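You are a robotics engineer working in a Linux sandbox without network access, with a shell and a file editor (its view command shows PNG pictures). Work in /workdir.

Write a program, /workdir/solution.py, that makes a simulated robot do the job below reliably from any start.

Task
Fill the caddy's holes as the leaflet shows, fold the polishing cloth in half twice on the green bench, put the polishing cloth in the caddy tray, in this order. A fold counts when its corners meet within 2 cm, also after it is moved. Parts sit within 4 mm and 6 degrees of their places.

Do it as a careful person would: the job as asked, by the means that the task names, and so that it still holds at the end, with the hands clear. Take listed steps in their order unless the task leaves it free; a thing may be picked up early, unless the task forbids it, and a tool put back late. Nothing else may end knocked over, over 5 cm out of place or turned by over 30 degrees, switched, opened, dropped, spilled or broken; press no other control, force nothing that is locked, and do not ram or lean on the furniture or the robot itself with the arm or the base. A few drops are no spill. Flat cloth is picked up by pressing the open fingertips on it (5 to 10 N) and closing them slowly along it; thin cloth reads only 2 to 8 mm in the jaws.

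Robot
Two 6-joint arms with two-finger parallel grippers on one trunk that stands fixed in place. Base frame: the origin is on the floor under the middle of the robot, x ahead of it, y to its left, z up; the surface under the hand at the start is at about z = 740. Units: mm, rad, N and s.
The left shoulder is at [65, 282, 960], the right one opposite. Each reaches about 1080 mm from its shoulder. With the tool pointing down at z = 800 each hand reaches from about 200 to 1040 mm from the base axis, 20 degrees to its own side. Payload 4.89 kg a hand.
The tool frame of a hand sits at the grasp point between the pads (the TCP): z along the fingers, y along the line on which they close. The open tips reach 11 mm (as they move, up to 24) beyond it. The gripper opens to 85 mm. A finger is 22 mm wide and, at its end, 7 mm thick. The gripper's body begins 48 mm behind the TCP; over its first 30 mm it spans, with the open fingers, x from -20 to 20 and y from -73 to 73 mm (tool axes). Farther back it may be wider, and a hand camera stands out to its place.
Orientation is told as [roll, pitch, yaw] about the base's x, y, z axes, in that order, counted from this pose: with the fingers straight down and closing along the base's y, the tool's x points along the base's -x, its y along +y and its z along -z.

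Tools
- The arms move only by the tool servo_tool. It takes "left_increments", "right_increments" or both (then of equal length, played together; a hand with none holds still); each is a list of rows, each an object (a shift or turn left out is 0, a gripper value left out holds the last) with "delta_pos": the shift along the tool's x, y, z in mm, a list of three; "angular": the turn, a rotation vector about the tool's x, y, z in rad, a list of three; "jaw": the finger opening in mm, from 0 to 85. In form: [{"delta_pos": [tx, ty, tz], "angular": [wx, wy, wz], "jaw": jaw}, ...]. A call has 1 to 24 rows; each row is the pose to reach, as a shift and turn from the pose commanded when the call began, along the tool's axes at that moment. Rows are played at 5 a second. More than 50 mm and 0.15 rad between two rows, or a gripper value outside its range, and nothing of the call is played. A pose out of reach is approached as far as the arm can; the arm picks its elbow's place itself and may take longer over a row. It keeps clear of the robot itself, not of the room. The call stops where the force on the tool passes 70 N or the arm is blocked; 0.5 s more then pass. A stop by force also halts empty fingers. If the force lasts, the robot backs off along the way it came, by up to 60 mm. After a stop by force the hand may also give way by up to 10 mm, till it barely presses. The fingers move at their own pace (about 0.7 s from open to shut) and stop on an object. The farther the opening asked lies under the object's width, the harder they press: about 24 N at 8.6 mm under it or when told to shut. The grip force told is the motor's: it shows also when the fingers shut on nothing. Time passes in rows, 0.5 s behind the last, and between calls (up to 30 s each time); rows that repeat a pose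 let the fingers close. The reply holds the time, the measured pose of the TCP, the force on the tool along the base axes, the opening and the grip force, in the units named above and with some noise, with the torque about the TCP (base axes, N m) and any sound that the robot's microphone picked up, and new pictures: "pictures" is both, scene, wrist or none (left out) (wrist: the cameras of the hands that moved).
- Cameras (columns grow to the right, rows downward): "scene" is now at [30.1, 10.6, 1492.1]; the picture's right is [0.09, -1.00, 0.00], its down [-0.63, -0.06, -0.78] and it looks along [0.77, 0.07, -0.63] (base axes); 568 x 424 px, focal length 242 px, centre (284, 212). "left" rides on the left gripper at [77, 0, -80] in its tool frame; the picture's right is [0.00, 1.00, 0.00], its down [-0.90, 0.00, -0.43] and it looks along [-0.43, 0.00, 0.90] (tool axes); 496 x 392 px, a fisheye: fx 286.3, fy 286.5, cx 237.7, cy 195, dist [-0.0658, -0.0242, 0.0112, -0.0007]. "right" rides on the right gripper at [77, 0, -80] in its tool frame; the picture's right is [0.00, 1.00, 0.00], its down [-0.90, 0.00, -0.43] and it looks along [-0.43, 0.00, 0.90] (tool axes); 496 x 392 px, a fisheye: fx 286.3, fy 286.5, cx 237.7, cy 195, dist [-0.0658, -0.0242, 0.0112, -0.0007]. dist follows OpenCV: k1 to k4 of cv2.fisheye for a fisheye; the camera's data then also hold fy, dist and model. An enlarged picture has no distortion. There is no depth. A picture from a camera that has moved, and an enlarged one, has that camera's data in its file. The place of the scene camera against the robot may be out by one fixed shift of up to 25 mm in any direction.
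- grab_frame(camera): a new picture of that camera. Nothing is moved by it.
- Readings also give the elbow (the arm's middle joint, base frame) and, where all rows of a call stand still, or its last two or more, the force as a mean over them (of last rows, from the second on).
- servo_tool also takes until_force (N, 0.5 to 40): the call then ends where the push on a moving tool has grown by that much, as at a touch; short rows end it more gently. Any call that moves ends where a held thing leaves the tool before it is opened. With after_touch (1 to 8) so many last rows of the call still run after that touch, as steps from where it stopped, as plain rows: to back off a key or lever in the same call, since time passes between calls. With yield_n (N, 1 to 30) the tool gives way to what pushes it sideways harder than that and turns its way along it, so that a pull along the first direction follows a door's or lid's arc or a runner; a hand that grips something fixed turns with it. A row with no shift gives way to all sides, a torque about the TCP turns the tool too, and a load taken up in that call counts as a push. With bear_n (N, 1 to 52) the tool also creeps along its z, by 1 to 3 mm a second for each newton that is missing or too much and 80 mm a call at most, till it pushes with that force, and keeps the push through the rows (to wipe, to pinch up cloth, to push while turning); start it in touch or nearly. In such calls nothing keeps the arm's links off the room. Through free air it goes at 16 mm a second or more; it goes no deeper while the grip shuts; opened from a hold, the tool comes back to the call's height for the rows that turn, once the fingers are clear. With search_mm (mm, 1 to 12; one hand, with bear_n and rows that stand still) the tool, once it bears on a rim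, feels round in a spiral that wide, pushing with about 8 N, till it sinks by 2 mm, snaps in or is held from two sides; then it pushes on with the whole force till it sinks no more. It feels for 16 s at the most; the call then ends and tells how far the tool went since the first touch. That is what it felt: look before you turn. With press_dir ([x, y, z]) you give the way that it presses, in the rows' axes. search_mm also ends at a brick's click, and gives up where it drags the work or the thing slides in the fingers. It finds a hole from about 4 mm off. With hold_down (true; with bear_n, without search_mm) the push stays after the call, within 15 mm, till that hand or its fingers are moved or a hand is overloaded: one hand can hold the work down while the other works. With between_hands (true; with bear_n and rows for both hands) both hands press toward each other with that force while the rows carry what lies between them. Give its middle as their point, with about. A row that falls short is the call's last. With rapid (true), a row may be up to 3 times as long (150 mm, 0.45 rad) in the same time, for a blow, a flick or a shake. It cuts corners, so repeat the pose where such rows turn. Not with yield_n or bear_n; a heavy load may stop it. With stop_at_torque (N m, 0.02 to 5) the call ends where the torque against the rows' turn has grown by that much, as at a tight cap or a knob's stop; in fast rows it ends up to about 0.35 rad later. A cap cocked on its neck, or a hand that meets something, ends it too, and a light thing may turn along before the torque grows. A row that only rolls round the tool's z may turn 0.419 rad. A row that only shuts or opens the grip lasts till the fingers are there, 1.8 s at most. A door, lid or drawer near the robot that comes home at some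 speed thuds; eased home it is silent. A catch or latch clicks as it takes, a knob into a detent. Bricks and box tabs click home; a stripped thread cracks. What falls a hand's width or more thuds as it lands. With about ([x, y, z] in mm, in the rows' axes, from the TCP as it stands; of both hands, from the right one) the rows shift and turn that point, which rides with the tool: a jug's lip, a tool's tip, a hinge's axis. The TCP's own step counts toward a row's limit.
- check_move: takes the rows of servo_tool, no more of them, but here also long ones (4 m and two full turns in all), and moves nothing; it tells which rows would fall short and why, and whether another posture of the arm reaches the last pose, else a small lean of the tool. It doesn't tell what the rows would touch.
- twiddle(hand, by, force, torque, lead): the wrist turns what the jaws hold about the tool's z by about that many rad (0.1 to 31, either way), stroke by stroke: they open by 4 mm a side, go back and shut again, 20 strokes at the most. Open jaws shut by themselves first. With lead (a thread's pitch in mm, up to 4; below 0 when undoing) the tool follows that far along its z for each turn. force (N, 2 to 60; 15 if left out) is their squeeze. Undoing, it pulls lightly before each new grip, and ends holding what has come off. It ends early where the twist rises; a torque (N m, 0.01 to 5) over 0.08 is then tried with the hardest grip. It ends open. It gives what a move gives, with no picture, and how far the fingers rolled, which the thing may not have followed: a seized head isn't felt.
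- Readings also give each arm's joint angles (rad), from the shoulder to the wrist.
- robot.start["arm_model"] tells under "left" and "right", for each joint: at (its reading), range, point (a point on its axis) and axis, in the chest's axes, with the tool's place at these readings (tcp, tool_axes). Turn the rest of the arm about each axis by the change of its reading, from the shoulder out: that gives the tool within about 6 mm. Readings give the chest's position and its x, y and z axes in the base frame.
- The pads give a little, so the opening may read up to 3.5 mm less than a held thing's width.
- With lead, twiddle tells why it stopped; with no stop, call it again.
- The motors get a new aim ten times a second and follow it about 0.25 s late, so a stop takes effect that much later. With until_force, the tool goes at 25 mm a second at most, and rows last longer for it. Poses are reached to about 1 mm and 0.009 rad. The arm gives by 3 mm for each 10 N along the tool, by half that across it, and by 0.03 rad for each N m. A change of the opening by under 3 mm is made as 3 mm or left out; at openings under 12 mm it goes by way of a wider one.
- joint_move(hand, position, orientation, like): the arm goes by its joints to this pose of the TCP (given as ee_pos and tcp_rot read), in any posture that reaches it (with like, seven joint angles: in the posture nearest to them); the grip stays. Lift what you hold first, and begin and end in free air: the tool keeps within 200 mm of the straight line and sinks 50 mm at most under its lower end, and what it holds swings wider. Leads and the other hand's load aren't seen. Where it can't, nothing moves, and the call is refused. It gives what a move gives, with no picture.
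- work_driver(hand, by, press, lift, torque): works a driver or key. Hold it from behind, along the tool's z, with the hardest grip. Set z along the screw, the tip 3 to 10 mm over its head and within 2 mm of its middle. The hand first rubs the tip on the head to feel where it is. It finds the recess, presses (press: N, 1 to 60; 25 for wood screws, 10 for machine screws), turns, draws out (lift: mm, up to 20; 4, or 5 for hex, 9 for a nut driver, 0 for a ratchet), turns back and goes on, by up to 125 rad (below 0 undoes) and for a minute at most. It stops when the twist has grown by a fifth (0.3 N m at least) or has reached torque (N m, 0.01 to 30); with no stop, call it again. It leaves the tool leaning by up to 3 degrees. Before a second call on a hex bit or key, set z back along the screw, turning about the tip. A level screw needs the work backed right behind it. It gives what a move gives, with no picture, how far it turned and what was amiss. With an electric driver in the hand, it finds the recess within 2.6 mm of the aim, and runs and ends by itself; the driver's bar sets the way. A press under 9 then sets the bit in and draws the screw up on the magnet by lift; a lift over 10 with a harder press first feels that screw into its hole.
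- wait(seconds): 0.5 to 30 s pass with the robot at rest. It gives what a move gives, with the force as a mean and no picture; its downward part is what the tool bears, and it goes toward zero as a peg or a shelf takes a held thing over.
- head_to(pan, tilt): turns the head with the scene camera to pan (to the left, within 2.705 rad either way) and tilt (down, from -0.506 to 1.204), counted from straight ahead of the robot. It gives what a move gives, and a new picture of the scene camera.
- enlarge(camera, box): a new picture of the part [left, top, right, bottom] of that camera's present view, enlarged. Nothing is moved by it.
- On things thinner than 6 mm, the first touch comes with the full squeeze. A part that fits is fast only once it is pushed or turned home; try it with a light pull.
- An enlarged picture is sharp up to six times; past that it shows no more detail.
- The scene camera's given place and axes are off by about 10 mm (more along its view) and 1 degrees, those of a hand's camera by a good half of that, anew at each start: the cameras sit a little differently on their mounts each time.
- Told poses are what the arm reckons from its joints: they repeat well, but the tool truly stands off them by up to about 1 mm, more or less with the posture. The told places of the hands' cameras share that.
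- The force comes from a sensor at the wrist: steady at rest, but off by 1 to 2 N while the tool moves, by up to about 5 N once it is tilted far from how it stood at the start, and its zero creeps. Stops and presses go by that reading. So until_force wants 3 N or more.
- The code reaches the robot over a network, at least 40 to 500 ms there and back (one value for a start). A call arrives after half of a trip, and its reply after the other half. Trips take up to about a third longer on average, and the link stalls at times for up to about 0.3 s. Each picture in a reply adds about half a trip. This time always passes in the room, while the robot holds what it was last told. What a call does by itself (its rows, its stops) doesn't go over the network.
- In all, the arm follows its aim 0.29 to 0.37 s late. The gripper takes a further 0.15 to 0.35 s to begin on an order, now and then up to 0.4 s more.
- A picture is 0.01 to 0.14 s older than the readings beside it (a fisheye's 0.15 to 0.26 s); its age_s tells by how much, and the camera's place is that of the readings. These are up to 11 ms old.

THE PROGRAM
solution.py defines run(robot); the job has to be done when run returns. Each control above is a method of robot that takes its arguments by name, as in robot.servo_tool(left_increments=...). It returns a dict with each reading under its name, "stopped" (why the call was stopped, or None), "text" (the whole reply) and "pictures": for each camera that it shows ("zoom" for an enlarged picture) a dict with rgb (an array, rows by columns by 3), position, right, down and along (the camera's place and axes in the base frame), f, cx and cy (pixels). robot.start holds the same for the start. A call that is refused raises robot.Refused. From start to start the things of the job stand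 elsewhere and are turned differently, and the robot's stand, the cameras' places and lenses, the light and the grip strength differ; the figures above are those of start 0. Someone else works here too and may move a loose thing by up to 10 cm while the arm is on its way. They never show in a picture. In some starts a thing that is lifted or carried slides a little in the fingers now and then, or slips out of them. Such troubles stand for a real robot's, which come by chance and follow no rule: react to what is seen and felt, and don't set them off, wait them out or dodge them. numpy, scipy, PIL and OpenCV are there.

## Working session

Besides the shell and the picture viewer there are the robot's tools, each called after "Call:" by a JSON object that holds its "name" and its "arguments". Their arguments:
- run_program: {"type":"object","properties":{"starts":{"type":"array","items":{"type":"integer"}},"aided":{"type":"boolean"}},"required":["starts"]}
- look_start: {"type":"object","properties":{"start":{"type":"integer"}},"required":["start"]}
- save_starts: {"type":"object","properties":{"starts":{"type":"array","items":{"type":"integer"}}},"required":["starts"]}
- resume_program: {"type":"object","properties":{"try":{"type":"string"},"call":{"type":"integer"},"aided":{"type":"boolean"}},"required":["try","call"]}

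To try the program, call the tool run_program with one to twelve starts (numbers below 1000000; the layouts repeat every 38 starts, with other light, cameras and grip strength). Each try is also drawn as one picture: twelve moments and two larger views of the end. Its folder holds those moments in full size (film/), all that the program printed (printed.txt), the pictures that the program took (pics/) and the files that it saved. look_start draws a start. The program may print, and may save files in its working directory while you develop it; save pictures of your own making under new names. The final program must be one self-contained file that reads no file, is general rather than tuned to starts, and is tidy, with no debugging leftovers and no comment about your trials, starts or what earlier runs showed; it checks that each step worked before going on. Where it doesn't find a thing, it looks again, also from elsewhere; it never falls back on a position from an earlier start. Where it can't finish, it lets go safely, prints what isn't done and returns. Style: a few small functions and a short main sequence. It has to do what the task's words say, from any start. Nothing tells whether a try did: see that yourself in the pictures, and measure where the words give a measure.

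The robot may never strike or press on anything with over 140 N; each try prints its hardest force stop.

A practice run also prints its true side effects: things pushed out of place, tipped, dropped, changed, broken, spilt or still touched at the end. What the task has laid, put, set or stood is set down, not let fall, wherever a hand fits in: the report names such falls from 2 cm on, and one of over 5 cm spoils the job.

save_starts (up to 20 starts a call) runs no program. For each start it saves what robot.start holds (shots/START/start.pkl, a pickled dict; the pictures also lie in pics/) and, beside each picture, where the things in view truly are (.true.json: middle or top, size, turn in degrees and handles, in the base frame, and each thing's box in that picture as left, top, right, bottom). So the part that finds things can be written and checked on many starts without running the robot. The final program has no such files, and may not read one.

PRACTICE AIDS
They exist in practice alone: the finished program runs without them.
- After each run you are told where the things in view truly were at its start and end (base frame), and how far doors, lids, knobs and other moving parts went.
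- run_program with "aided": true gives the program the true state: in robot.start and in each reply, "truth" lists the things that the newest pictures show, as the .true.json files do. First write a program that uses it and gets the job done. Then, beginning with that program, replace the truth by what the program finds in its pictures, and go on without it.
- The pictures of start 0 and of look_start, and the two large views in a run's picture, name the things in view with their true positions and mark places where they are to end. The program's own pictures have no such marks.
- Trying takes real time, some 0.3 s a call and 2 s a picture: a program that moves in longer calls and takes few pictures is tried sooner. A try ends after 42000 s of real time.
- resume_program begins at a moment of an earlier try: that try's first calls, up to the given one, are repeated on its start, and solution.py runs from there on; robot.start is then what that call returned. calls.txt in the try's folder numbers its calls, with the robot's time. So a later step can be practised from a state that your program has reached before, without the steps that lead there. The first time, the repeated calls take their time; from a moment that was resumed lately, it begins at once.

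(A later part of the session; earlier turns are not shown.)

```bash
cd /workdir; mkdir -p dev view; python3 -m pip list 2>/dev/null; which gcc g++ cc clang; python3 --version; python3 -c "import matplotlib; print('mpl')"; python3 -c "import sklearn"; python3 -c "import torch"; python3 -c "import mujoco"; python3 -c "import numba"
cat > dev/montage.py <<'E'
import sys,cv2,numpy as np
def montage(ims,cols,out=None,scale=1,labels=None):
    ims=[cv2.imread(i) if isinstance(i,str) else i for i in ims]
    ims=[cv2.resize(i,None,fx=scale,fy=scale,interpolation=cv2.INTER_AREA if scale<1 else cv2.INTER_CUBIC) for i in ims]
    h=max(i.shape[0] for i in ims);w=max(i.shape[1] for i in ims)
    rows=-(-len(ims)//cols)
    M=np.zeros((rows*h,cols*w,3),np.uint8)
    for k,i in enumerate(ims):
        if i.ndim==2:i=np.dstack([i]*3)
        r,c=divmod(k,cols);M[r*h:r*h+i.shape[0],c*w:c*w+i.shape[1]]=i
        if labels:
            cv2.putText(M,str(labels[k]),(c*w+4,r*h+16),0,0.55,(0,0,0),3);cv2.putText(M,str(labels[k]),(c*w+4,r*h+16),0,0.55,(255,255,255),1)
    if out:cv2.imwrite(out,M)
    return M
if __name__=='__main__':
    montage(sys.argv[4:],int(sys.argv[2]),sys.argv[1],float(sys.argv[3]),[p.split('/')[-1] if 'shots' not in p else p.split('/')[1] for p in sys.argv[4:]])
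E
python3 dev/montage.py view/s0.png 3 1 shots/{1,2,3,4,5,6,7,8,9}/pics/000_scene.png
python3 - <<'E'
import json,pickle
for s in range(38):
    T={}
    for c in ['scene','left','right']:
        for t in json.load(open(f'shots/{s}/pics/000_{c}.true.json'))['things']: T[t['name']]=t
    d=pickle.load(open(f'shots/{s}/start.pkl','rb'))
    print('---',s,d['left_ee_pos'],d['right_ee_pos'])
    for n,t in T.items():
        print('  ',n,*[f"{k}={v}".replace('.0','') for k,v in t.items() if k not in('name','box','foot_top_z','corners') and not(k=='tilt' and v==0)])
E
```

```text
Python 3.13.15
--- 0 [668.4, 308.5, 1047.4] [541.9, -142.8, 1037.2]
   polishing caddy centre=[767, -276, 754] size=[220, 303, 28] yaw=-172
   shellac bottle centre=[718, -39, 798] size=[44, 44, 116] yaw=-84
   oil dropper centre=[851, 420, 791] size=[28, 28, 102] yaw=-8
   beeswax jar centre=[902, 326, 767] size=[56, 56, 54] yaw=-168
   cork block centre=[847, 226, 762] size=[36, 70, 45] yaw=-57
   polishing cloth centre=[637, 325, 760] top_z=813 own_corners=[[568, 421, 741], [669, 353, 741], [614, 224, 741], [697, 249, 746]] lies_open=0.18
   green bench top=[878, 80, 740] size=[1180, 682] yaw=-90
   caddy tray top=[761, -238, 746] size=[202, 207] yaw=-172
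--- 1 [731.7, 329.4, 985.2] [636.6, -234.9, 1043.5]
   polishing caddy centre=[732, -385, 754] size=[220, 303, 28] yaw=-54
   shellac bottle centre=[827, -121, 798] size=[44, 44, 116] yaw=151
   oil dropper centre=[768, 4, 791] size=[28, 28, 102] yaw=133
   beeswax jar centre=[903, 161, 767] size=[56, 56, 54] yaw=-93
   cork block centre=[791, 176, 762] size=[36, 70, 45] yaw=156
   polishing cloth centre=[660, 210, 758] top_z=808 own_corners=[[662, 303, 741], [723, 209, 743], [606, 122, 741], [660, 145, 785]] lies_open=0.19
   green bench top=[878, -20, 740] size=[1180, 682] yaw=-90
   caddy tray top=[700, -408, 746] size=[202, 207] yaw=-54
--- 2 [586.7, 325.2, 1051.1] [651.1, -143.3, 1011.9]
   polishing caddy centre=[760, -164, 754] size=[220, 303, 28] yaw=-46
   shellac bottle centre=[839, 551, 798] size=[44, 44, 116] yaw=-118
   oil dropper centre=[864, 89, 791] size=[28, 28, 102] yaw=-152
   beeswax jar centre=[898, 196, 767] size=[56, 56, 54] yaw=-154
   cork block centre=[792, 146, 762] size=[36, 70, 45] yaw=151
   polishing cloth centre=[640, 328, 761] top_z=809 own_corners=[[613, 417, 741], [692, 344, 742], [605, 221, 741], [631, 257, 765]] lies_open=0.17
   green bench top=[878, 80, 740] size=[1180, 682] yaw=-90
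   caddy tray top=[732, -191, 746] size=[202, 207] yaw=-46
--- 3 [662.8, 311.3, 1016.9] [655.4, -303.3, 1054.3]
   polishing caddy centre=[728, -328, 754] size=[220, 303, 28] yaw=-149
   shellac bottle centre=[854, 124, 798] size=[44, 44, 116] yaw=82
   oil dropper centre=[798, -10, 791] size=[28, 28, 102] yaw=-31
   beeswax jar centre=[727, -91, 767] size=[56, 56, 54] yaw=75
   cork block centre=[832, 266, 762] size=[36, 70, 45] yaw=55
   polishing cloth centre=[646, 165, 756] top_z=798 own_corners=[[605, 254, 741], [695, 188, 741], [619, 59, 741], [621, 78, 747]] lies_open=0.2
   green bench top=[878, -20, 740] size=[1180, 682] yaw=-90
   caddy tray top=[709, -294, 746] size=[202, 207] yaw=-149
--- 4 [708.5, 281.1, 1011.4] [678.6, -413.8, 988.2]
   polishing caddy centre=[757, -415, 754] size=[220, 303, 28] yaw=34
   shellac bottle centre=[810, -44, 798] size=[44, 44, 116] yaw=24
   oil dropper centre=[928, -30, 791] size=[28, 28, 102] yaw=136
   beeswax jar centre=[866, 222, 767] size=[56, 56, 54] yaw=-143
   cork block centre=[815, 43, 762] size=[36, 70, 45] yaw=-20
   polishing cloth centre=[634, 184, 758] top_z=801 own_corners=[[593, 288, 741], [673, 198, 740], [579, 105, 741], [643, 103, 771]] lies_open=0.19
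   green bench top=[878, -20, 740] size=[1180, 682] yaw=-90
   caddy tray top=[779, -448, 746] size=[202, 207] yaw=34
--- 5 [556.8, 61.0, 1043.5] [502.5, -362.6, 1023.8]
   polishing caddy centre=[782, -483, 754] size=[220, 303, 28] yaw=-61
   shellac bottle centre=[905, -194, 798] size=[44, 44, 116] yaw=-20
   oil dropper centre=[737, -242, 791] size=[28, 28, 102] yaw=-24
   beeswax jar centre=[755, -114, 767] size=[56, 56, 54] yaw=-158
   cork block centre=[738, 207, 762] size=[36, 70, 45] yaw=136
   polishing cloth centre=[664, 19, 754] top_z=794 own_corners=[[636, 133, 741], [706, 52, 741], [642, -95, 741], [620, -77, 741]] lies_open=0.29
   green bench top=[878, -120, 740] size=[1180, 682] yaw=-90
   caddy tray top=[748, -502, 746] size=[202, 207] yaw=-61
--- 6 [614.7, 278.7, 1075.2] [679.7, -395.5, 1010.8]
   polishing caddy centre=[736, -304, 754] size=[220, 303, 28] yaw=-68
   shellac bottle centre=[687, 294, 798] size=[44, 44, 116] yaw=48
   oil dropper centre=[812, -75, 791] size=[28, 28, 102] yaw=28
   beeswax jar centre=[905, 169, 767] size=[56, 56, 54] yaw=-59
   cork block centre=[791, 4, 762] size=[36, 70, 45] yaw=-143
   polishing cloth centre=[615, 138, 759] top_z=812 own_corners=[[590, 236, 741], [662, 181, 744], [576, 34, 741], [648, 73, 758]] lies_open=0.2
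   green bench top=[878, -120, 740] size=[1180, 682] yaw=-90
   caddy tray top=[699, -318, 746] size=[202, 207] yaw=-68
--- 7 [681.6, 348.8, 1081.1] [645.5, -148.4, 1003.1]
   polishing caddy centre=[759, -244, 754] size=[220, 303, 28] yaw=-88
   shellac bottle centre=[819, 472, 798] size=[44, 44, 116] yaw=89
   oil dropper centre=[811, -82, 791] size=[28, 28, 102] yaw=-52
   beeswax jar centre=[752, 273, 767] size=[56, 56, 54] yaw=167
   cork block centre=[826, 194, 762] size=[36, 70, 45] yaw=-76
   polishing cloth centre=[643, 232, 759] top_z=796 own_corners=[[590, 311, 741], [674, 248, 743], [598, 126, 741], [687, 162, 767]] lies_open=0.17
   green bench top=[878, 30, 740] size=[1180, 682] yaw=-90
   caddy tray top=[720, -246, 746] size=[202, 207] yaw=-88
--- 8 [620.2, 264.1, 1087.6] [518.4, -215.3, 1036.9]
   polishing caddy centre=[760, -347, 754] size=[220, 303, 28] yaw=-49
   shellac bottle centre=[858, -40, 798] size=[44, 44, 116] yaw=-110
   oil dropper centre=[781, 127, 791] size=[28, 28, 102] yaw=-106
   beeswax jar centre=[984, 183, 767] size=[56, 56, 54] yaw=77
   cork block centre=[806, 207, 762] size=[36, 70, 45] yaw=166
   polishing cloth centre=[636, 135, 758] top_z=806 own_corners=[[593, 227, 741], [682, 177, 741], [608, 34, 741], [636, 56, 757]] lies_open=0.18
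   green bench top=[878, -20, 740] size=[1180, 682] yaw=-90
   caddy tray top=[730, -372, 746] size=[202, 207] yaw=-49
--- 9 [556.2, 69.7, 1026.3] [626.4, -379.9, 1043.1]
   polishing caddy centre=[835, -493, 754] size=[220, 303, 28] yaw=74
   shellac bottle centre=[897, -123, 798] size=[44, 44, 116] yaw=-85
   oil dropper centre=[799, -267, 791] size=[28, 28, 102] yaw=-96
   beeswax jar centre=[861, 126, 767] size=[56, 56, 54] yaw=18
   cork block centre=[970, -8, 762] size=[36, 70, 45] yaw=44
   polishing cloth centre=[662, 30, 757] top_z=805 own_corners=[[623, 131, 741], [706, 81, 742], [625, -75, 741], [620, -77, 741]] lies_open=0.28
   caddy tray top=[872, -504, 746] size=[202, 207] yaw=74
--- 10 [585.0, 483.0, 1044.2] [542.1, -141.5, 982.6]
   polishing caddy centre=[743, -98, 754] size=[220, 303, 28] yaw=136
   shellac bottle centre=[869, 162, 798] size=[44, 44, 116] yaw=-70
   oil dropper centre=[849, 419, 791] size=[28, 28, 102] yaw=77
   beeswax jar centre=[802, 243, 767] size=[56, 56, 54] yaw=-69
   cork block centre=[954, 270, 762] size=[36, 70, 45] yaw=-70
   polishing cloth centre=[639, 262, 756] top_z=799 own_corners=[[622, 374, 741], [683, 271, 741], [604, 145, 741], [646, 177, 767]] lies_open=0.22
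   green bench top=[878, 30, 740] size=[1180, 682] yaw=-90
   caddy tray top=[770, -70, 746] size=[202, 207] yaw=136
--- 11 [600.0, 336.8, 1082.3] [578.5, -207.4, 1043.0]
   polishing caddy centre=[796, -263, 754] size=[220, 303, 28] yaw=82
   shellac bottle centre=[790, 194, 798] size=[44, 44, 116] yaw=-120
   oil dropper centre=[685, -47, 791] size=[28, 28, 102] yaw=-140
   beeswax jar centre=[877, -41, 767] size=[56, 56, 54] yaw=-114
   cork block centre=[902, 344, 762] size=[36, 70, 45] yaw=93
   polishing cloth centre=[653, 227, 757] top_z=802 own_corners=[[639, 335, 741], [710, 241, 743], [632, 116, 741], [662, 146, 762]] lies_open=0.2
   green bench top=[878, -20, 740] size=[1180, 682] yaw=-90
   caddy tray top=[835, -268, 746] size=[202, 207] yaw=82
--- 12 [637.0, 446.9, 1040.6] [556.2, -68.3, 1004.4]
   polishing caddy centre=[785, -68, 754] size=[220, 303, 28] yaw=95
   shellac bottle centre=[989, 117, 798] size=[44, 44, 116] yaw=68
   oil dropper centre=[878, 110, 791] size=[28, 28, 102] yaw=128
   beeswax jar centre=[865, 245, 767] size=[56, 56, 54] yaw=105
   cork block centre=[863, 433, 762] size=[36, 70, 45] yaw=144
   polishing cloth centre=[726, 307, 762] top_z=813 own_corners=[[700, 401, 741], [776, 313, 741], [674, 205, 741], [718, 225, 774]] lies_open=0.19
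   green bench top=[928, 80, 740] size=[1180, 682] yaw=-90
   caddy tray top=[824, -65, 746] size=[202, 207] yaw=95
--- 13 [581.0, 358.4, 1059.4] [537.6, -157.1, 1087.5]
   polishing caddy centre=[748, -189, 754] size=[220, 303, 28] yaw=132
   shellac bottle centre=[877, 179, 798] size=[44, 44, 116] yaw=40
   oil dropper centre=[965, 218, 791] size=[28, 28, 102] yaw=133
   beeswax jar centre=[703, 410, 767] size=[56, 56, 54] yaw=91
   cork block centre=[895, 268, 762] size=[36, 70, 45] yaw=-11
   polishing cloth centre=[619, 186, 755] top_z=797 own_corners=[[584, 304, 741], [661, 225, 742], [622, 45, 741], [608, 105, 762]] lies_open=0.24
   green bench top=[878, -20, 740] size=[1180, 682] yaw=-90
   caddy tray top=[777, -163, 746] size=[202, 207] yaw=132
--- 14 [614.8, 377.2, 985.5] [639.9, -201.3, 990.3]
   polishing caddy centre=[823, -288, 754] size=[220, 303, 28] yaw=-126
   shellac bottle centre=[844, 43, 798] size=[44, 44, 116] yaw=-90
   oil dropper centre=[745, -7, 791] size=[28, 28, 102] yaw=153
   beeswax jar centre=[842, 176, 767] size=[56, 56, 54] yaw=-139
   cork block centre=[944, 366, 762] size=[36, 70, 45] yaw=-63
   polishing cloth centre=[717, 276, 757] top_z=801 own_corners=[[722, 374, 741], [770, 291, 742], [653, 176, 741], [668, 196, 757]] lies_open=0.2
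   green bench top=[928, 80, 740] size=[1180, 682] yaw=-90
   caddy tray top=[791, -265, 746] size=[202, 207] yaw=-126
--- 15 [499.9, 253.3, 1088.4] [610.7, -286.2, 1038.8]
   polishing caddy centre=[807, -352, 754] size=[220, 303, 28] yaw=70
   shellac bottle centre=[911, 206, 798] size=[44, 44, 116] yaw=-69
   oil dropper centre=[751, -8, 791] size=[28, 28, 102] yaw=-144
   beeswax jar centre=[822, 262, 767] size=[56, 56, 54] yaw=44
   cork block centre=[835, 400, 762] size=[36, 70, 45] yaw=-22
   polishing cloth centre=[645, 188, 758] top_z=809 own_corners=[[625, 279, 741], [702, 223, 742], [613, 92, 741], [574, 132, 709]] lies_open=0.23
   green bench top=[928, -70, 740] size=[1180, 682] yaw=-90
   caddy tray top=[843, -365, 746] size=[202, 207] yaw=70
--- 16 [619.1, 201.7, 990.1] [558.3, -286.1, 1070.8]
   polishing caddy centre=[789, -386, 754] size=[220, 303, 28] yaw=-110
   shellac bottle centre=[847, -80, 798] size=[44, 44, 116] yaw=-2
   oil dropper centre=[783, -180, 791] size=[28, 28, 102] yaw=67
   beeswax jar centre=[990, 134, 767] size=[56, 56, 54] yaw=23
   cork block centre=[843, 168, 762] size=[36, 70, 45] yaw=100
   polishing cloth centre=[741, 147, 758] top_z=806 own_corners=[[694, 250, 741], [788, 184, 743], [724, 36, 751], [709, 40, 741]] lies_open=0.28
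   green bench top=[928, -70, 740] size=[1180, 682] yaw=-90
   caddy tray top=[752, -372, 746] size=[202, 207] yaw=-110
--- 17 [628.4, 350.7, 1079.6] [516.6, -217.1, 1058.6]
   polishing caddy centre=[784, -255, 754] size=[220, 303, 28] yaw=89
   shellac bottle centre=[850, -33, 798] size=[44, 44, 116] yaw=-73
   oil dropper centre=[979, 49, 791] size=[28, 28, 102] yaw=31
   beeswax jar centre=[792, 148, 767] size=[56, 56, 54] yaw=-33
   cork block centre=[908, 193, 762] size=[36, 70, 45] yaw=-3
   polishing cloth centre=[689, 327, 761] top_z=805 own_corners=[[635, 410, 741], [724, 376, 741], [654, 218, 741], [708, 222, 769]] lies_open=0.19
   green bench top=[928, 80, 740] size=[1180, 682] yaw=-90
   caddy tray top=[822, -256, 746] size=[202, 207] yaw=89
--- 18 [518.1, 213.7, 991.5] [575.0, -270.4, 1028.2]
   polishing caddy centre=[825, -229, 754] size=[220, 303, 28] yaw=-11
   shellac bottle centre=[635, -62, 798] size=[44, 44, 116] yaw=-150
   oil dropper centre=[773, 85, 791] size=[28, 28, 102] yaw=130
   beeswax jar centre=[878, 44, 767] size=[56, 56, 54] yaw=39
   cork block centre=[876, 253, 762] size=[36, 70, 45] yaw=-138
   polishing cloth centre=[649, 223, 760] top_z=807 own_corners=[[610, 324, 741], [693, 234, 741], [606, 121, 741], [632, 142, 764]] lies_open=0.17
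   green bench top=[878, 30, 740] size=[1180, 682] yaw=-90
   caddy tray top=[817, -267, 746] size=[202, 207] yaw=-11
--- 19 [538.9, 154.1, 1062.4] [531.9, -328.8, 1045.7]
   polishing caddy centre=[856, -468, 754] size=[220, 303, 28] yaw=162
   shellac bottle centre=[897, 289, 798] size=[44, 44, 116] yaw=-90
   oil dropper centre=[708, -181, 791] size=[28, 28, 102] yaw=84
   beeswax jar centre=[822, -176, 767] size=[56, 56, 54] yaw=-60
   cork block centre=[853, 125, 762] size=[36, 70, 45] yaw=152
   polishing cloth centre=[678, 43, 760] top_z=809 own_corners=[[641, 135, 741], [720, 71, 741], [660, -72, 741], [735, -23, 758]] lies_open=0.18
   green bench top=[928, -120, 740] size=[1180, 682] yaw=-90
   caddy tray top=[867, -431, 746] size=[202, 207] yaw=162
--- 20 [640.5, 369.9, 999.3] [595.1, -228.4, 1072.4]
   polishing caddy centre=[799, -206, 754] size=[220, 303, 28] yaw=52
   shellac bottle centre=[908, 217, 798] size=[44, 44, 116] yaw=-162
   oil dropper centre=[1005, 275, 791] size=[28, 28, 102] yaw=15
   beeswax jar centre=[920, 126, 767] size=[56, 56, 54] yaw=-31
   cork block centre=[813, 424, 762] size=[36, 70, 45] yaw=0
   polishing cloth centre=[670, 174, 755] top_z=795 own_corners=[[632, 269, 741], [715, 208, 742], [642, 58, 741], [657, 91, 755]] lies_open=0.22
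   green bench top=[928, -20, 740] size=[1180, 682] yaw=-90
   caddy tray top=[830, -230, 746] size=[202, 207] yaw=52
--- 21 [695.5, 339.3, 1057.4] [595.7, -240.8, 1019.0]
   polishing caddy centre=[769, -308, 754] size=[220, 303, 28] yaw=-95
   shellac bottle centre=[805, 68, 798] size=[44, 44, 116] yaw=-69
   oil dropper centre=[849, 181, 791] size=[28, 28, 102] yaw=-175
   beeswax jar centre=[917, -8, 767] size=[56, 56, 54] yaw=75
   cork block centre=[824, 323, 762] size=[36, 70, 45] yaw=154
   polishing cloth centre=[681, 205, 758] top_z=805 own_corners=[[645, 290, 741], [729, 226, 741], [635, 100, 745], [657, 126, 741]] lies_open=0.2
   green bench top=[928, -70, 740] size=[1180, 682] yaw=-90
   caddy tray top=[730, -304, 746] size=[202, 207] yaw=-95
--- 22 [555.9, 233.3, 988.7] [609.3, -321.4, 1065.9]
   polishing caddy centre=[786, -357, 754] size=[220, 303, 28] yaw=-43
   shellac bottle centre=[729, -122, 798] size=[44, 44, 116] yaw=-142
   oil dropper centre=[790, 190, 791] size=[28, 28, 102] yaw=-135
   beeswax jar centre=[923, -101, 767] size=[56, 56, 54] yaw=-3
   cork block centre=[732, 317, 762] size=[36, 70, 45] yaw=-10
   polishing cloth centre=[617, 166, 757] top_z=798 own_corners=[[575, 263, 741], [660, 207, 741], [585, 37, 741], [644, 93, 757]] lies_open=0.21
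   green bench top=[878, -20, 740] size=[1180, 682] yaw=-90
   caddy tray top=[759, -385, 746] size=[202, 207] yaw=-43
--- 23 [656.0, 234.0, 1058.9] [643.4, -382.5, 1057.5]
   polishing caddy centre=[785, -386, 754] size=[220, 303, 28] yaw=-113
   shellac bottle centre=[858, 20, 798] size=[44, 44, 116] yaw=138
   oil dropper centre=[832, -102, 791] size=[28, 28, 102] yaw=-19
   beeswax jar centre=[1032, 139, 767] size=[56, 56, 54] yaw=105
   cork block centre=[727, 320, 762] size=[36, 70, 45] yaw=137
   polishing cloth centre=[680, 138, 758] top_z=799 own_corners=[[667, 246, 741], [732, 155, 741], [618, 39, 741], [677, 58, 768]] lies_open=0.21
   green bench top=[878, -120, 740] size=[1180, 682] yaw=-90
   caddy tray top=[749, -371, 746] size=[202, 207] yaw=-113
--- 24 [501.0, 252.1, 1130.4] [554.2, -276.1, 1121.5]
   polishing caddy centre=[776, -320, 754] size=[220, 303, 28] yaw=6
   shellac bottle centre=[719, 57, 798] size=[44, 44, 116] yaw=-32
   oil dropper centre=[853, -58, 791] size=[28, 28, 102] yaw=131
   beeswax jar centre=[824, 192, 767] size=[56, 56, 54] yaw=-131
   cork block centre=[892, 455, 762] size=[36, 70, 45] yaw=45
   polishing cloth centre=[679, 256, 760] top_z=808 own_corners=[[693, 352, 741], [738, 277, 741], [598, 171, 742], [614, 180, 750]] lies_open=0.22
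   green bench top=[878, -20, 740] size=[1180, 682] yaw=-90
   caddy tray top=[780, -359, 746] size=[202, 207] yaw=6
--- 25 [564.2, 330.3, 983.3] [659.3, -249.4, 1041.0]
   polishing caddy centre=[846, -262, 754] size=[220, 303, 28] yaw=3
   shellac bottle centre=[834, 170, 798] size=[44, 44, 116] yaw=147
   oil dropper centre=[942, 80, 791] size=[28, 28, 102] yaw=-180
   beeswax jar centre=[841, 250, 767] size=[56, 56, 54] yaw=-89
   cork block centre=[913, 230, 762] size=[36, 70, 45] yaw=-160
   polishing cloth centre=[674, 175, 756] top_z=799 own_corners=[[641, 272, 741], [719, 194, 741], [641, 63, 741], [658, 84, 770]] lies_open=0.2
   green bench top=[928, -70, 740] size=[1180, 682] yaw=-90
   caddy tray top=[849, -301, 746] size=[202, 207] yaw=3
--- 26 [548.5, 117.0, 1086.8] [496.1, -260.5, 1079.9]
   polishing caddy centre=[811, -349, 754] size=[220, 303, 28] yaw=92
   shellac bottle centre=[758, -88, 798] size=[44, 44, 116] yaw=131
   oil dropper centre=[823, -9, 791] size=[28, 28, 102] yaw=-168
   beeswax jar centre=[870, -120, 767] size=[56, 56, 54] yaw=129
   cork block centre=[891, 52, 762] size=[36, 70, 45] yaw=-4
   polishing cloth centre=[654, 203, 759] top_z=802 own_corners=[[609, 289, 741], [702, 227, 741], [632, 78, 741], [652, 110, 764]] lies_open=0.2
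   green bench top=[878, -70, 740] size=[1180, 682] yaw=-90
   caddy tray top=[850, -348, 746] size=[202, 207] yaw=92
--- 27 [657.4, 251.7, 1051.0] [614.7, -223.7, 1068.8]
   polishing caddy centre=[785, -327, 754] size=[220, 303, 28] yaw=10
   shellac bottle centre=[728, 64, 798] size=[44, 44, 116] yaw=169
   oil dropper centre=[668, -40, 791] size=[28, 28, 102] yaw=-109
   beeswax jar centre=[869, 187, 767] size=[56, 56, 54] yaw=-126
   cork block centre=[750, 271, 762] size=[36, 70, 45] yaw=16
   polishing cloth centre=[639, 134, 759] top_z=802 own_corners=[[593, 234, 741], [691, 150, 742], [609, 23, 741], [601, 55, 741]] lies_open=0.19
   green bench top=[878, -20, 740] size=[1180, 682] yaw=-90
   caddy tray top=[792, -365, 746] size=[202, 207] yaw=10
--- 28 [589.1, 326.6, 1051.9] [530.0, -182.6, 984.9]
   polishing caddy centre=[749, -250, 754] size=[220, 303, 28] yaw=160
   shellac bottle centre=[992, 289, 798] size=[44, 44, 116] yaw=69
   oil dropper centre=[831, -11, 791] size=[28, 28, 102] yaw=-168
   beeswax jar centre=[763, 64, 767] size=[56, 56, 54] yaw=-139
   cork block centre=[862, 278, 762] size=[36, 70, 45] yaw=11
   polishing cloth centre=[627, 310, 756] top_z=796 own_corners=[[590, 394, 741], [680, 345, 743], [610, 181, 741], [623, 216, 741]] lies_open=0.23
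   green bench top=[878, 30, 740] size=[1180, 682] yaw=-90
   caddy tray top=[762, -213, 746] size=[202, 207] yaw=160
--- 29 [548.6, 258.0, 1016.0] [541.6, -289.7, 1064.3]
   polishing caddy centre=[744, -364, 754] size=[220, 303, 28] yaw=39
   shellac bottle centre=[760, -54, 798] size=[44, 44, 116] yaw=-98
   oil dropper centre=[837, 33, 791] size=[28, 28, 102] yaw=-48
   beeswax jar centre=[829, 155, 767] size=[56, 56, 54] yaw=-106
   cork block centre=[821, 254, 762] size=[36, 70, 45] yaw=-146
   polishing cloth centre=[602, 160, 756] top_z=796 own_corners=[[581, 256, 741], [652, 174, 741], [565, 38, 741], [561, 62, 741]] lies_open=0.27
   green bench top=[878, -20, 740] size=[1180, 682] yaw=-90
   caddy tray top=[769, -394, 746] size=[202, 207] yaw=39
--- 30 [664.1, 384.5, 1061.1] [634.5, -269.8, 1072.4]
   polishing caddy centre=[780, -303, 754] size=[220, 303, 28] yaw=-15
   shellac bottle centre=[940, 145, 798] size=[44, 44, 116] yaw=35
   oil dropper centre=[800, -84, 791] size=[28, 28, 102] yaw=137
   beeswax jar centre=[948, 409, 767] size=[56, 56, 54] yaw=-144
   cork block centre=[826, 326, 762] size=[36, 70, 45] yaw=-10
   polishing cloth centre=[720, 165, 758] top_z=795 own_corners=[[659, 252, 741], [749, 212, 742], [688, 70, 741], [741, 72, 756]] lies_open=0.21
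   green bench top=[928, 30, 740] size=[1180, 682] yaw=-90
   caddy tray top=[770, -340, 746] size=[202, 207] yaw=-15
--- 31 [587.8, 274.0, 1083.6] [679.4, -251.6, 1039.6]
   polishing caddy centre=[864, -282, 754] size=[220, 303, 28] yaw=-170
   shellac bottle centre=[765, 25, 798] size=[44, 44, 116] yaw=-101
   oil dropper centre=[922, 148, 791] size=[28, 28, 102] yaw=137
   beeswax jar centre=[856, 296, 767] size=[56, 56, 54] yaw=123
   cork block centre=[960, -31, 762] size=[36, 70, 45] yaw=13
   polishing cloth centre=[731, 244, 757] top_z=796 own_corners=[[710, 345, 741], [780, 268, 742], [702, 135, 741], [694, 159, 766]] lies_open=0.21
   green bench top=[978, -20, 740] size=[1180, 682] yaw=-90
   caddy tray top=[857, -243, 746] size=[202, 207] yaw=-170
--- 32 [650.8, 259.5, 997.3] [559.7, -337.5, 1082.2]
   polishing caddy centre=[764, -376, 754] size=[220, 303, 28] yaw=92
   shellac bottle centre=[788, -126, 798] size=[44, 44, 116] yaw=42
   oil dropper centre=[899, 169, 791] size=[28, 28, 102] yaw=74
   beeswax jar centre=[874, -70, 767] size=[56, 56, 54] yaw=85
   cork block centre=[834, 13, 762] size=[36, 70, 45] yaw=-71
   polishing cloth centre=[617, 187, 758] top_z=804 own_corners=[[579, 275, 741], [668, 205, 741], [605, 74, 741], [589, 105, 767]] lies_open=0.2
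   green bench top=[878, -20, 740] size=[1180, 682] yaw=-90
   caddy tray top=[803, -375, 746] size=[202, 207] yaw=92
--- 33 [685.6, 358.5, 999.7] [647.4, -263.9, 1082.8]
   polishing caddy centre=[817, -279, 754] size=[220, 303, 28] yaw=28
   shellac bottle centre=[936, -46, 798] size=[44, 44, 116] yaw=-141
   oil dropper centre=[935, 207, 791] size=[28, 28, 102] yaw=-112
   beeswax jar centre=[915, 118, 767] size=[56, 56, 54] yaw=-149
   cork block centre=[940, 326, 762] size=[36, 70, 45] yaw=138
   polishing cloth centre=[721, 162, 757] top_z=809 own_corners=[[699, 260, 741], [760, 208, 743], [677, 58, 742], [699, 76, 777]] lies_open=0.22
   green bench top=[928, -20, 740] size=[1180, 682] yaw=-90
   caddy tray top=[835, -314, 746] size=[202, 207] yaw=28
--- 34 [611.7, 209.5, 1028.9] [519.2, -211.9, 1059.4]
   polishing caddy centre=[756, -383, 754] size=[220, 303, 28] yaw=-75
   shellac bottle centre=[856, -24, 798] size=[44, 44, 116] yaw=74
   oil dropper centre=[788, -186, 791] size=[28, 28, 102] yaw=-3
   beeswax jar centre=[755, 206, 767] size=[56, 56, 54] yaw=-29
   cork block centre=[873, 199, 762] size=[36, 70, 45] yaw=-67
   polishing cloth centre=[615, 179, 758] top_z=802 own_corners=[[570, 279, 741], [660, 210, 741], [565, 71, 741], [636, 96, 756]] lies_open=0.19
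   caddy tray top=[719, -393, 746] size=[202, 207] yaw=-75
--- 35 [573.1, 275.3, 1027.5] [629.6, -214.7, 1080.6]
   polishing caddy centre=[714, -274, 754] size=[220, 303, 28] yaw=-90
   shellac bottle centre=[1014, 313, 798] size=[44, 44, 116] yaw=-136
   oil dropper centre=[743, -114, 791] size=[28, 28, 102] yaw=38
   beeswax jar centre=[775, -6, 767] size=[56, 56, 54] yaw=-35
   cork block centre=[883, 165, 762] size=[36, 70, 45] yaw=-84
   polishing cloth centre=[650, 171, 756] top_z=795 own_corners=[[631, 268, 741], [683, 161, 741], [570, 97, 741], [632, 93, 764]] lies_open=0.21
   green bench top=[878, -20, 740] size=[1180, 682] yaw=-90
   caddy tray top=[675, -274, 746] size=[202, 207] yaw=-90
--- 36 [679.3, 305.3, 982.5] [710.5, -311.3, 1028.1]
   polishing caddy centre=[792, -283, 754] size=[220, 303, 28] yaw=89
   shellac bottle centre=[619, -59, 798] size=[44, 44, 116] yaw=22
   oil dropper centre=[754, 95, 791] size=[28, 28, 102] yaw=-36
   beeswax jar centre=[803, 374, 767] size=[56, 56, 54] yaw=31
   cork block centre=[889, -45, 762] size=[36, 70, 45] yaw=134
   polishing cloth centre=[623, 217, 753] top_z=792 own_corners=[[575, 307, 741], [663, 256, 741], [623, 99, 741], [652, 129, 771]] lies_open=0.23
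   green bench top=[878, -20, 740] size=[1180, 682] yaw=-90
   caddy tray top=[831, -283, 746] size=[202, 207] yaw=89
--- 37 [623.4, 235.8, 1051.0] [671.2, -285.9, 987.2]
   polishing caddy centre=[791, -441, 754] size=[220, 303, 28] yaw=-113
   shellac bottle centre=[852, 239, 798] size=[44, 44, 116] yaw=102
   oil dropper centre=[920, 4, 791] size=[28, 28, 102] yaw=101
   beeswax jar centre=[805, -102, 767] size=[56, 56, 54] yaw=175
   cork block centre=[945, 320, 762] size=[36, 70, 45] yaw=158
   polishing cloth centre=[685, 182, 758] top_z=802 own_corners=[[629, 266, 741], [714, 220, 742], [655, 75, 741], [737, 101, 757]] lies_open=0.19
   green bench top=[878, -70, 740] size=[1180, 682] yaw=-90
   caddy tray top=[755, -426, 746] size=[202, 207] yaw=-113which: no gcc in (/usr/local/sbin:/usr/local/bin:/usr/sbin:/usr/bin:/sbin:/bin)
which: no g++ in (/usr/local/sbin:/usr/local/bin:/usr/sbin:/usr/bin:/sbin:/bin)
which: no cc in (/usr/local/sbin:/usr/local/bin:/usr/sbin:/usr/bin:/sbin:/bin)
which: no clang in (/usr/local/sbin:/usr/local/bin:/usr/sbin:/usr/bin:/sbin:/bin)
Traceback (most recent call last):
  File "<string>", line 1, in <module>
    import matplotlib; print('mpl')
    ^^^^^^^^^^^^^^^^^
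ModuleNotFoundError: No module named 'matplotlib'
Traceback (most recent call last):
  File "<string>", line 1, in <module>
    import sklearn
ModuleNotFoundError: No module named 'sklearn'
Traceback (most recent call last):
  File "<string>", line 1, in <module>
    import torch
ModuleNotFoundError: No module named 'torch'
Traceback (most recent call last):
  File "<string>", line 1, in <module>
    import numba
ModuleNotFoundError: No module named 'numba'
```

View /workdir/view/s0.png

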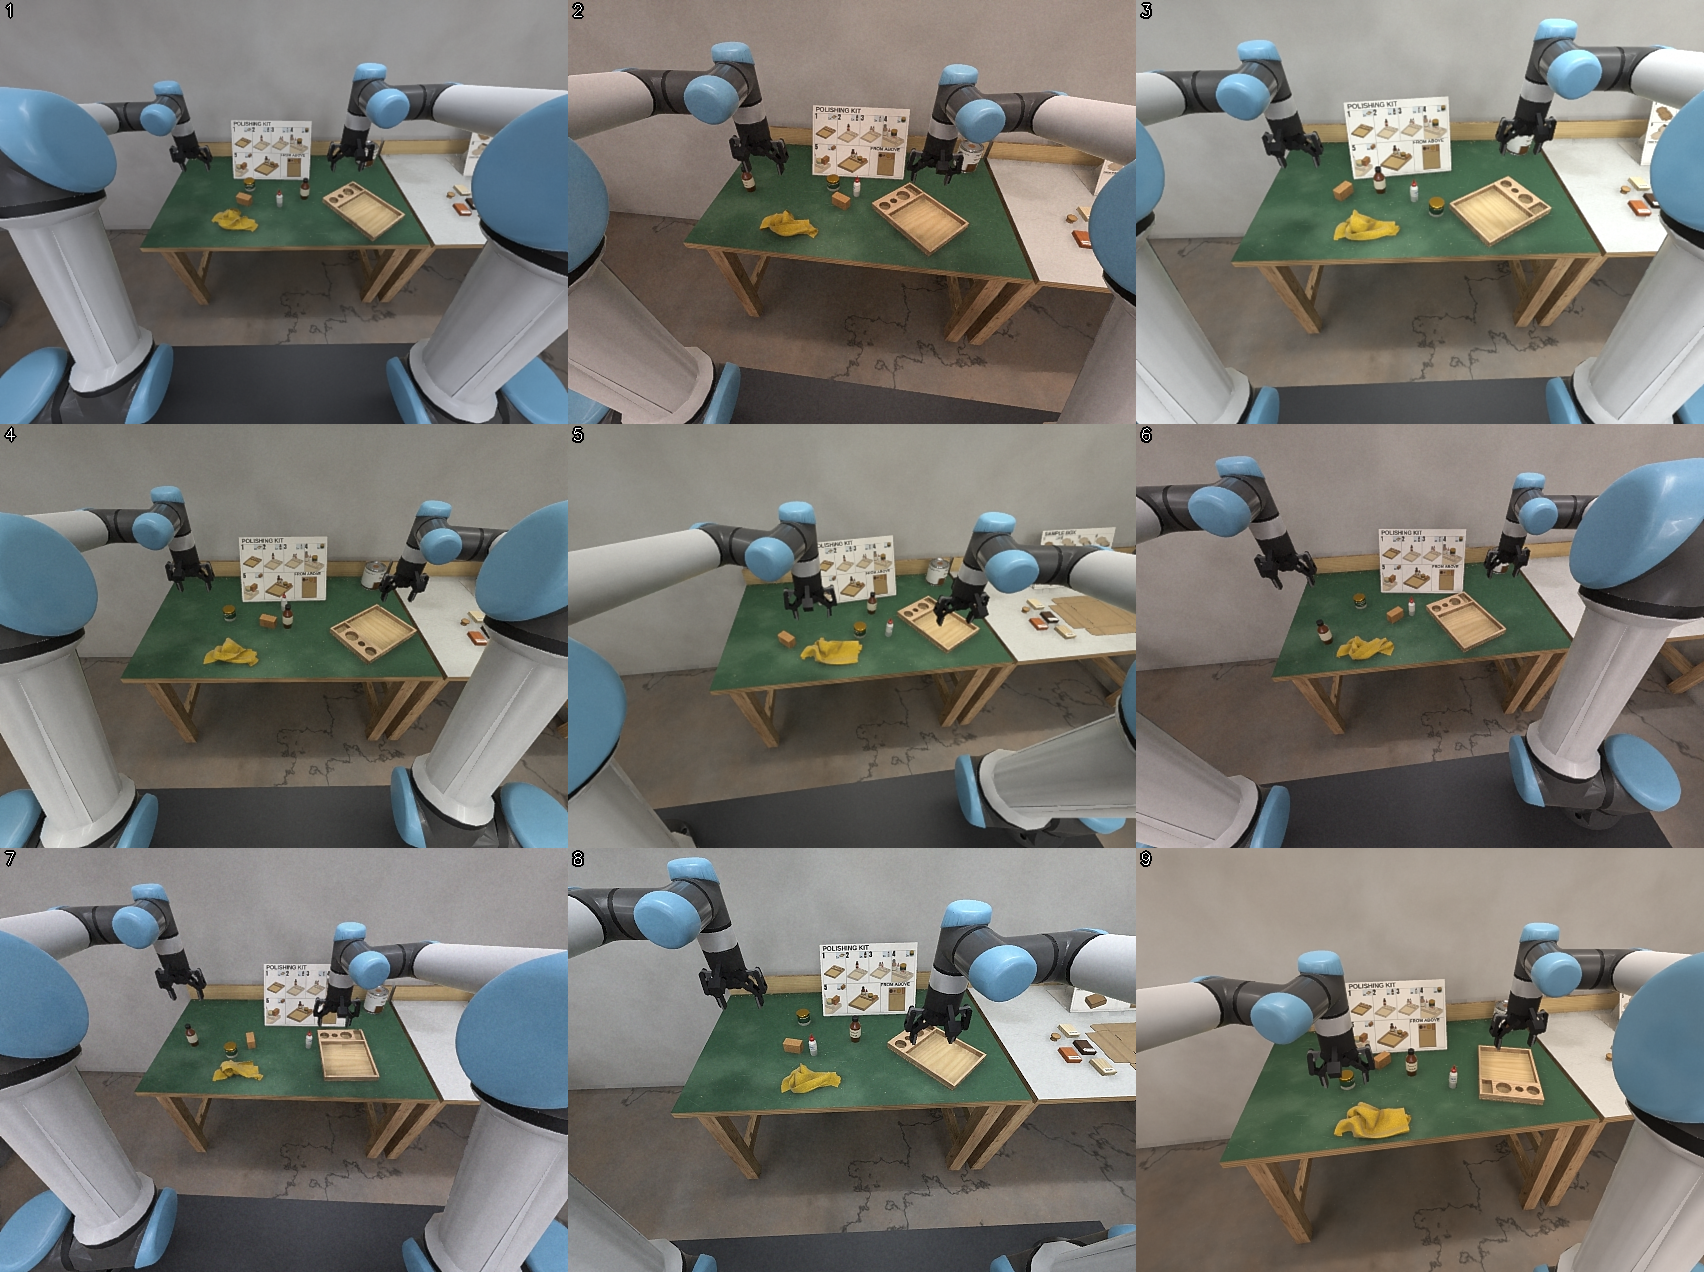

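```bash
cd /workdir; cat > solution.py <<'E'
import numpy as np
def run(robot):
    T={t['name']:t for t in robot.start['truth']['things']} if isinstance(robot.start['truth'],dict) else {t['name']:t for t in robot.start['truth']}
    print(robot.start['truth'])
    r=robot.enlarge(camera='scene',box=[262,138,368,217])
    print({k:v for k,v in r.items() if k!='pictures'}); print({k:(v if k!='rgb' else v.shape) for k,v in r['pictures']['zoom'].items()})
    r=robot.enlarge(camera='scene',box=[330,205,436,284])
    r=robot.enlarge(camera='scene',box=[190,195,296,274])
    r=robot.enlarge(camera='left',box=[165,35,345,165])
    print({k:(v if k!='rgb' else v.shape) for k,v in r['pictures']['zoom'].items()})
    r=robot.enlarge(camera='left',box=[160,190,340,320])
    r=robot.enlarge(camera='right',box=[50,170,270,330])
    print({k:(v if k!='rgb' else v.shape) for k,v in r['pictures']['zoom'].items()})
    r=robot.enlarge(camera='left',box=[0,0,496,392])
    print({k:(v if k!='rgb' else v.shape) for k,v in r['pictures']['zoom'].items()})
E
```

```text
(no output)
```

Call:
{"name": "run_program", "arguments": {"starts": [0], "aided": true}}

```text
start 0: the program ran to its end; ended at 2 s after 7 calls; force stops 0; side effects: none; picture: runs/004_start0/film.png
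truly, at the start (base frame, mm): polishing caddy middle [767.0, -276.0, 754.0], turned -172.0 degrees; shellac bottle middle [718.0, -39.0, 798.0], turned -84.0 degrees; oil dropper middle [851.0, 420.0, 791.0], turned -8.0 degrees; beeswax jar middle [902.0, 326.0, 767.0], turned -168.0 degrees; cork block middle [847.0, 226.0, 762.0], turned -57.0 degrees; polishing cloth middle [637.0, 325.0, 760.0], its own corners [[568.0, 421.0, 741.0], [669.0, 353.0, 741.0], [614.0, 224.0, 741.0], [697.0, 249.0, 746.0]], 18% lying open; green bench top [878.0, 80.0, 740.0], turned -90.0 degrees; caddy tray top [761.0, -238.0, 746.0], turned -172.0 degrees
truly, at the end (base frame, mm): polishing caddy middle [767.0, -276.0, 754.0], turned -172.0 degrees; shellac bottle middle [718.0, -39.0, 798.0], turned -84.0 degrees; oil dropper middle [851.0, 420.0, 791.0], turned -8.0 degrees; beeswax jar middle [902.0, 326.0, 767.0], turned -168.0 degrees; cork block middle [847.0, 226.0, 762.0], turned -57.0 degrees; polishing cloth middle [637.0, 325.0, 760.0], its own corners [[568.0, 421.0, 741.0], [669.0, 353.0, 741.0], [614.0, 224.0, 741.0], [697.0, 249.0, 746.0]], 18% lying open; green bench top [878.0, 80.0, 740.0], turned -90.0 degrees; caddy tray top [761.0, -238.0, 746.0], turned -172.0 degrees
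'caddy tray', 'top': [761.0, -238.0, 746.0], 'size': [202.0, 207.0], 'yaw': -172.0}]
{'stopped': None, 'text': '5.36 times; it has an f, cx and cy of its own', '5.36 times; it has an f, cx and cy of its own': '', 'truth': [{'name': 'polishing caddy', 'centre': [767.0, -276.0, 754.0], 'size': [220.0, 303.0, 28.0], 'yaw': -172.0, 'tilt': 0, 'foot_top_z': [740.0, 768.0]}, {'name': 'shellac bottle', 'centre': [718.0, -39.0, 798.0], 'size': [44.0, 44.0, 116.0], 'yaw': -84.0, 'tilt': 0, 'foot_top_z': [740.0, 856.0]}, {'name': 'oil dropper', 'centre': [851.0, 420.0, 791.0], 'size': [28.0, 28.0, 102.0], 'yaw': -8.0, 'tilt': 0, 'foot_top_z': [740.0, 842.0]}, {'name': 'beeswax jar', 'centre': [902.0, 326.0, 767.0], 'size': [56.0, 56.0, 54.0], 'yaw': -168.0, 'tilt': 0, 'foot_top_z': [740.0, 794.0]}, {'name': 'cork block', 'centre': [847.0, 226.0, 762.0], 'size': [36.0, 70.0, 45.0], 'yaw': -57.0, 'tilt': 0, 'foot_top_z': [740.0, 785.0]}, {'name': 'polishing cloth', 'centre': [637.0, 325.0, 760.0], 'corners': [[568.0, 421.0, 741.0], [602.0, 227.0, 741.0], [697.0, 249.0, 746.0], [689.0, 371.0, 769.0]], 'top_z': 813.0, 'own_corners': [[568.0, 421.0, 741.0], [669.0, 353.0, 741.0], [614.0, 224.0, 741.0], [697.0, 249.0, 746.0]], 'lies_open': 0.18}, {'name': 'green bench', 'top': [878.0, 80.0, 740.0], 'size': [1180.0, 682.0], 'yaw': -90.0}, {'name': 'caddy tray', 'top': [761.0, -238.0, 746.0], 'size': [202.0, 207.0], 'yaw': -172.0}]}
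{'position': array([  30.1,   10.6, 1492.1]), 'right': array([ 0.0907, -0.9959,  0.    ]), 'down': array([-0.6294, -0.0573, -0.775 ]), 'along': array([ 0.7718,  0.0703, -0.632 ]), 'f': 1296.8, 'cx': 117.9, 'cy': 396.9, 'age_s': 0.027, 'rgb': (424, 568, 3)}
{'position': array([ 590.7,  308.6, 1127.9]), 'right': array([-2.e-04,  1.e+00,  2.e-04]), 'down': array([ 0.9027, -0.    ,  0.4304]), 'along': array([ 4.304e-01,  3.000e-04, -9.027e-01]), 'f': 643.7, 'cx': 194.9, 'cy': 506.0, 'age_s': 0.208, 'rgb': (496, 496, 3)}
{'position': array([ 464.4, -143.5, 1117.4]), 'right': array([ 3.e-04,  1.e+00, -2.e-04]), 'down': array([ 9.031e-01, -2.000e-04,  4.295e-01]), 'along': array([ 4.295e-01, -3.000e-04, -9.031e-01]), 'f': 467.3, 'cx': 437.3, 'cy': 115.8, 'age_s': 0.156, 'rgb': (496, 496, 3)}
{'position': array([ 590.7,  308.5, 1127.9]), 'right': array([-2.e-04,  1.e+00,  2.e-04]), 'down': array([ 0.9026, -0.    ,  0.4305]), 'along': array([ 4.305e-01,  3.000e-04, -9.026e-01]), 'f': 115.7, 'cx': 247.8, 'cy': 247.8, 'age_s': 0.222, 'rgb': (496, 496, 3)}
```

```bash
cd /workdir; ls -R runs/004_start0; cat runs/004_start0/calls.txt; python3 dev/montage.py view/a.png 3 1.1 runs/004_start0/pics/*zoom*.png
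```

```text
runs/004_start0:
calls.txt
film
film.png
pics
printed.txt
solution.py

runs/004_start0/film:
00_0s.png
01_0s.png
02_0s.png
03_0s.png
04_0s.png
05_0s.png
06_2s.png
07_2s.png
08_2s.png
09_2s.png
10_2s.png
11_2s.png

runs/004_start0/pics:
000_left.json
000_left.png
000_right.json
000_right.png
000_scene.json
000_scene.png
001_zoom.json
001_zoom.png
002_zoom.json
002_zoom.png
003_zoom.json
003_zoom.png
004_zoom.json
004_zoom.png
005_zoom.json
005_zoom.png
006_zoom.json
006_zoom.png
007_zoom.json
007_zoom.png
1 0.1 s enlarge
2 0.3 s enlarge
3 0.5 s enlarge
4 0.7 s enlarge
5 0.9 s enlarge
6 1.2 s enlarge
7 1.4 s enlarge
```

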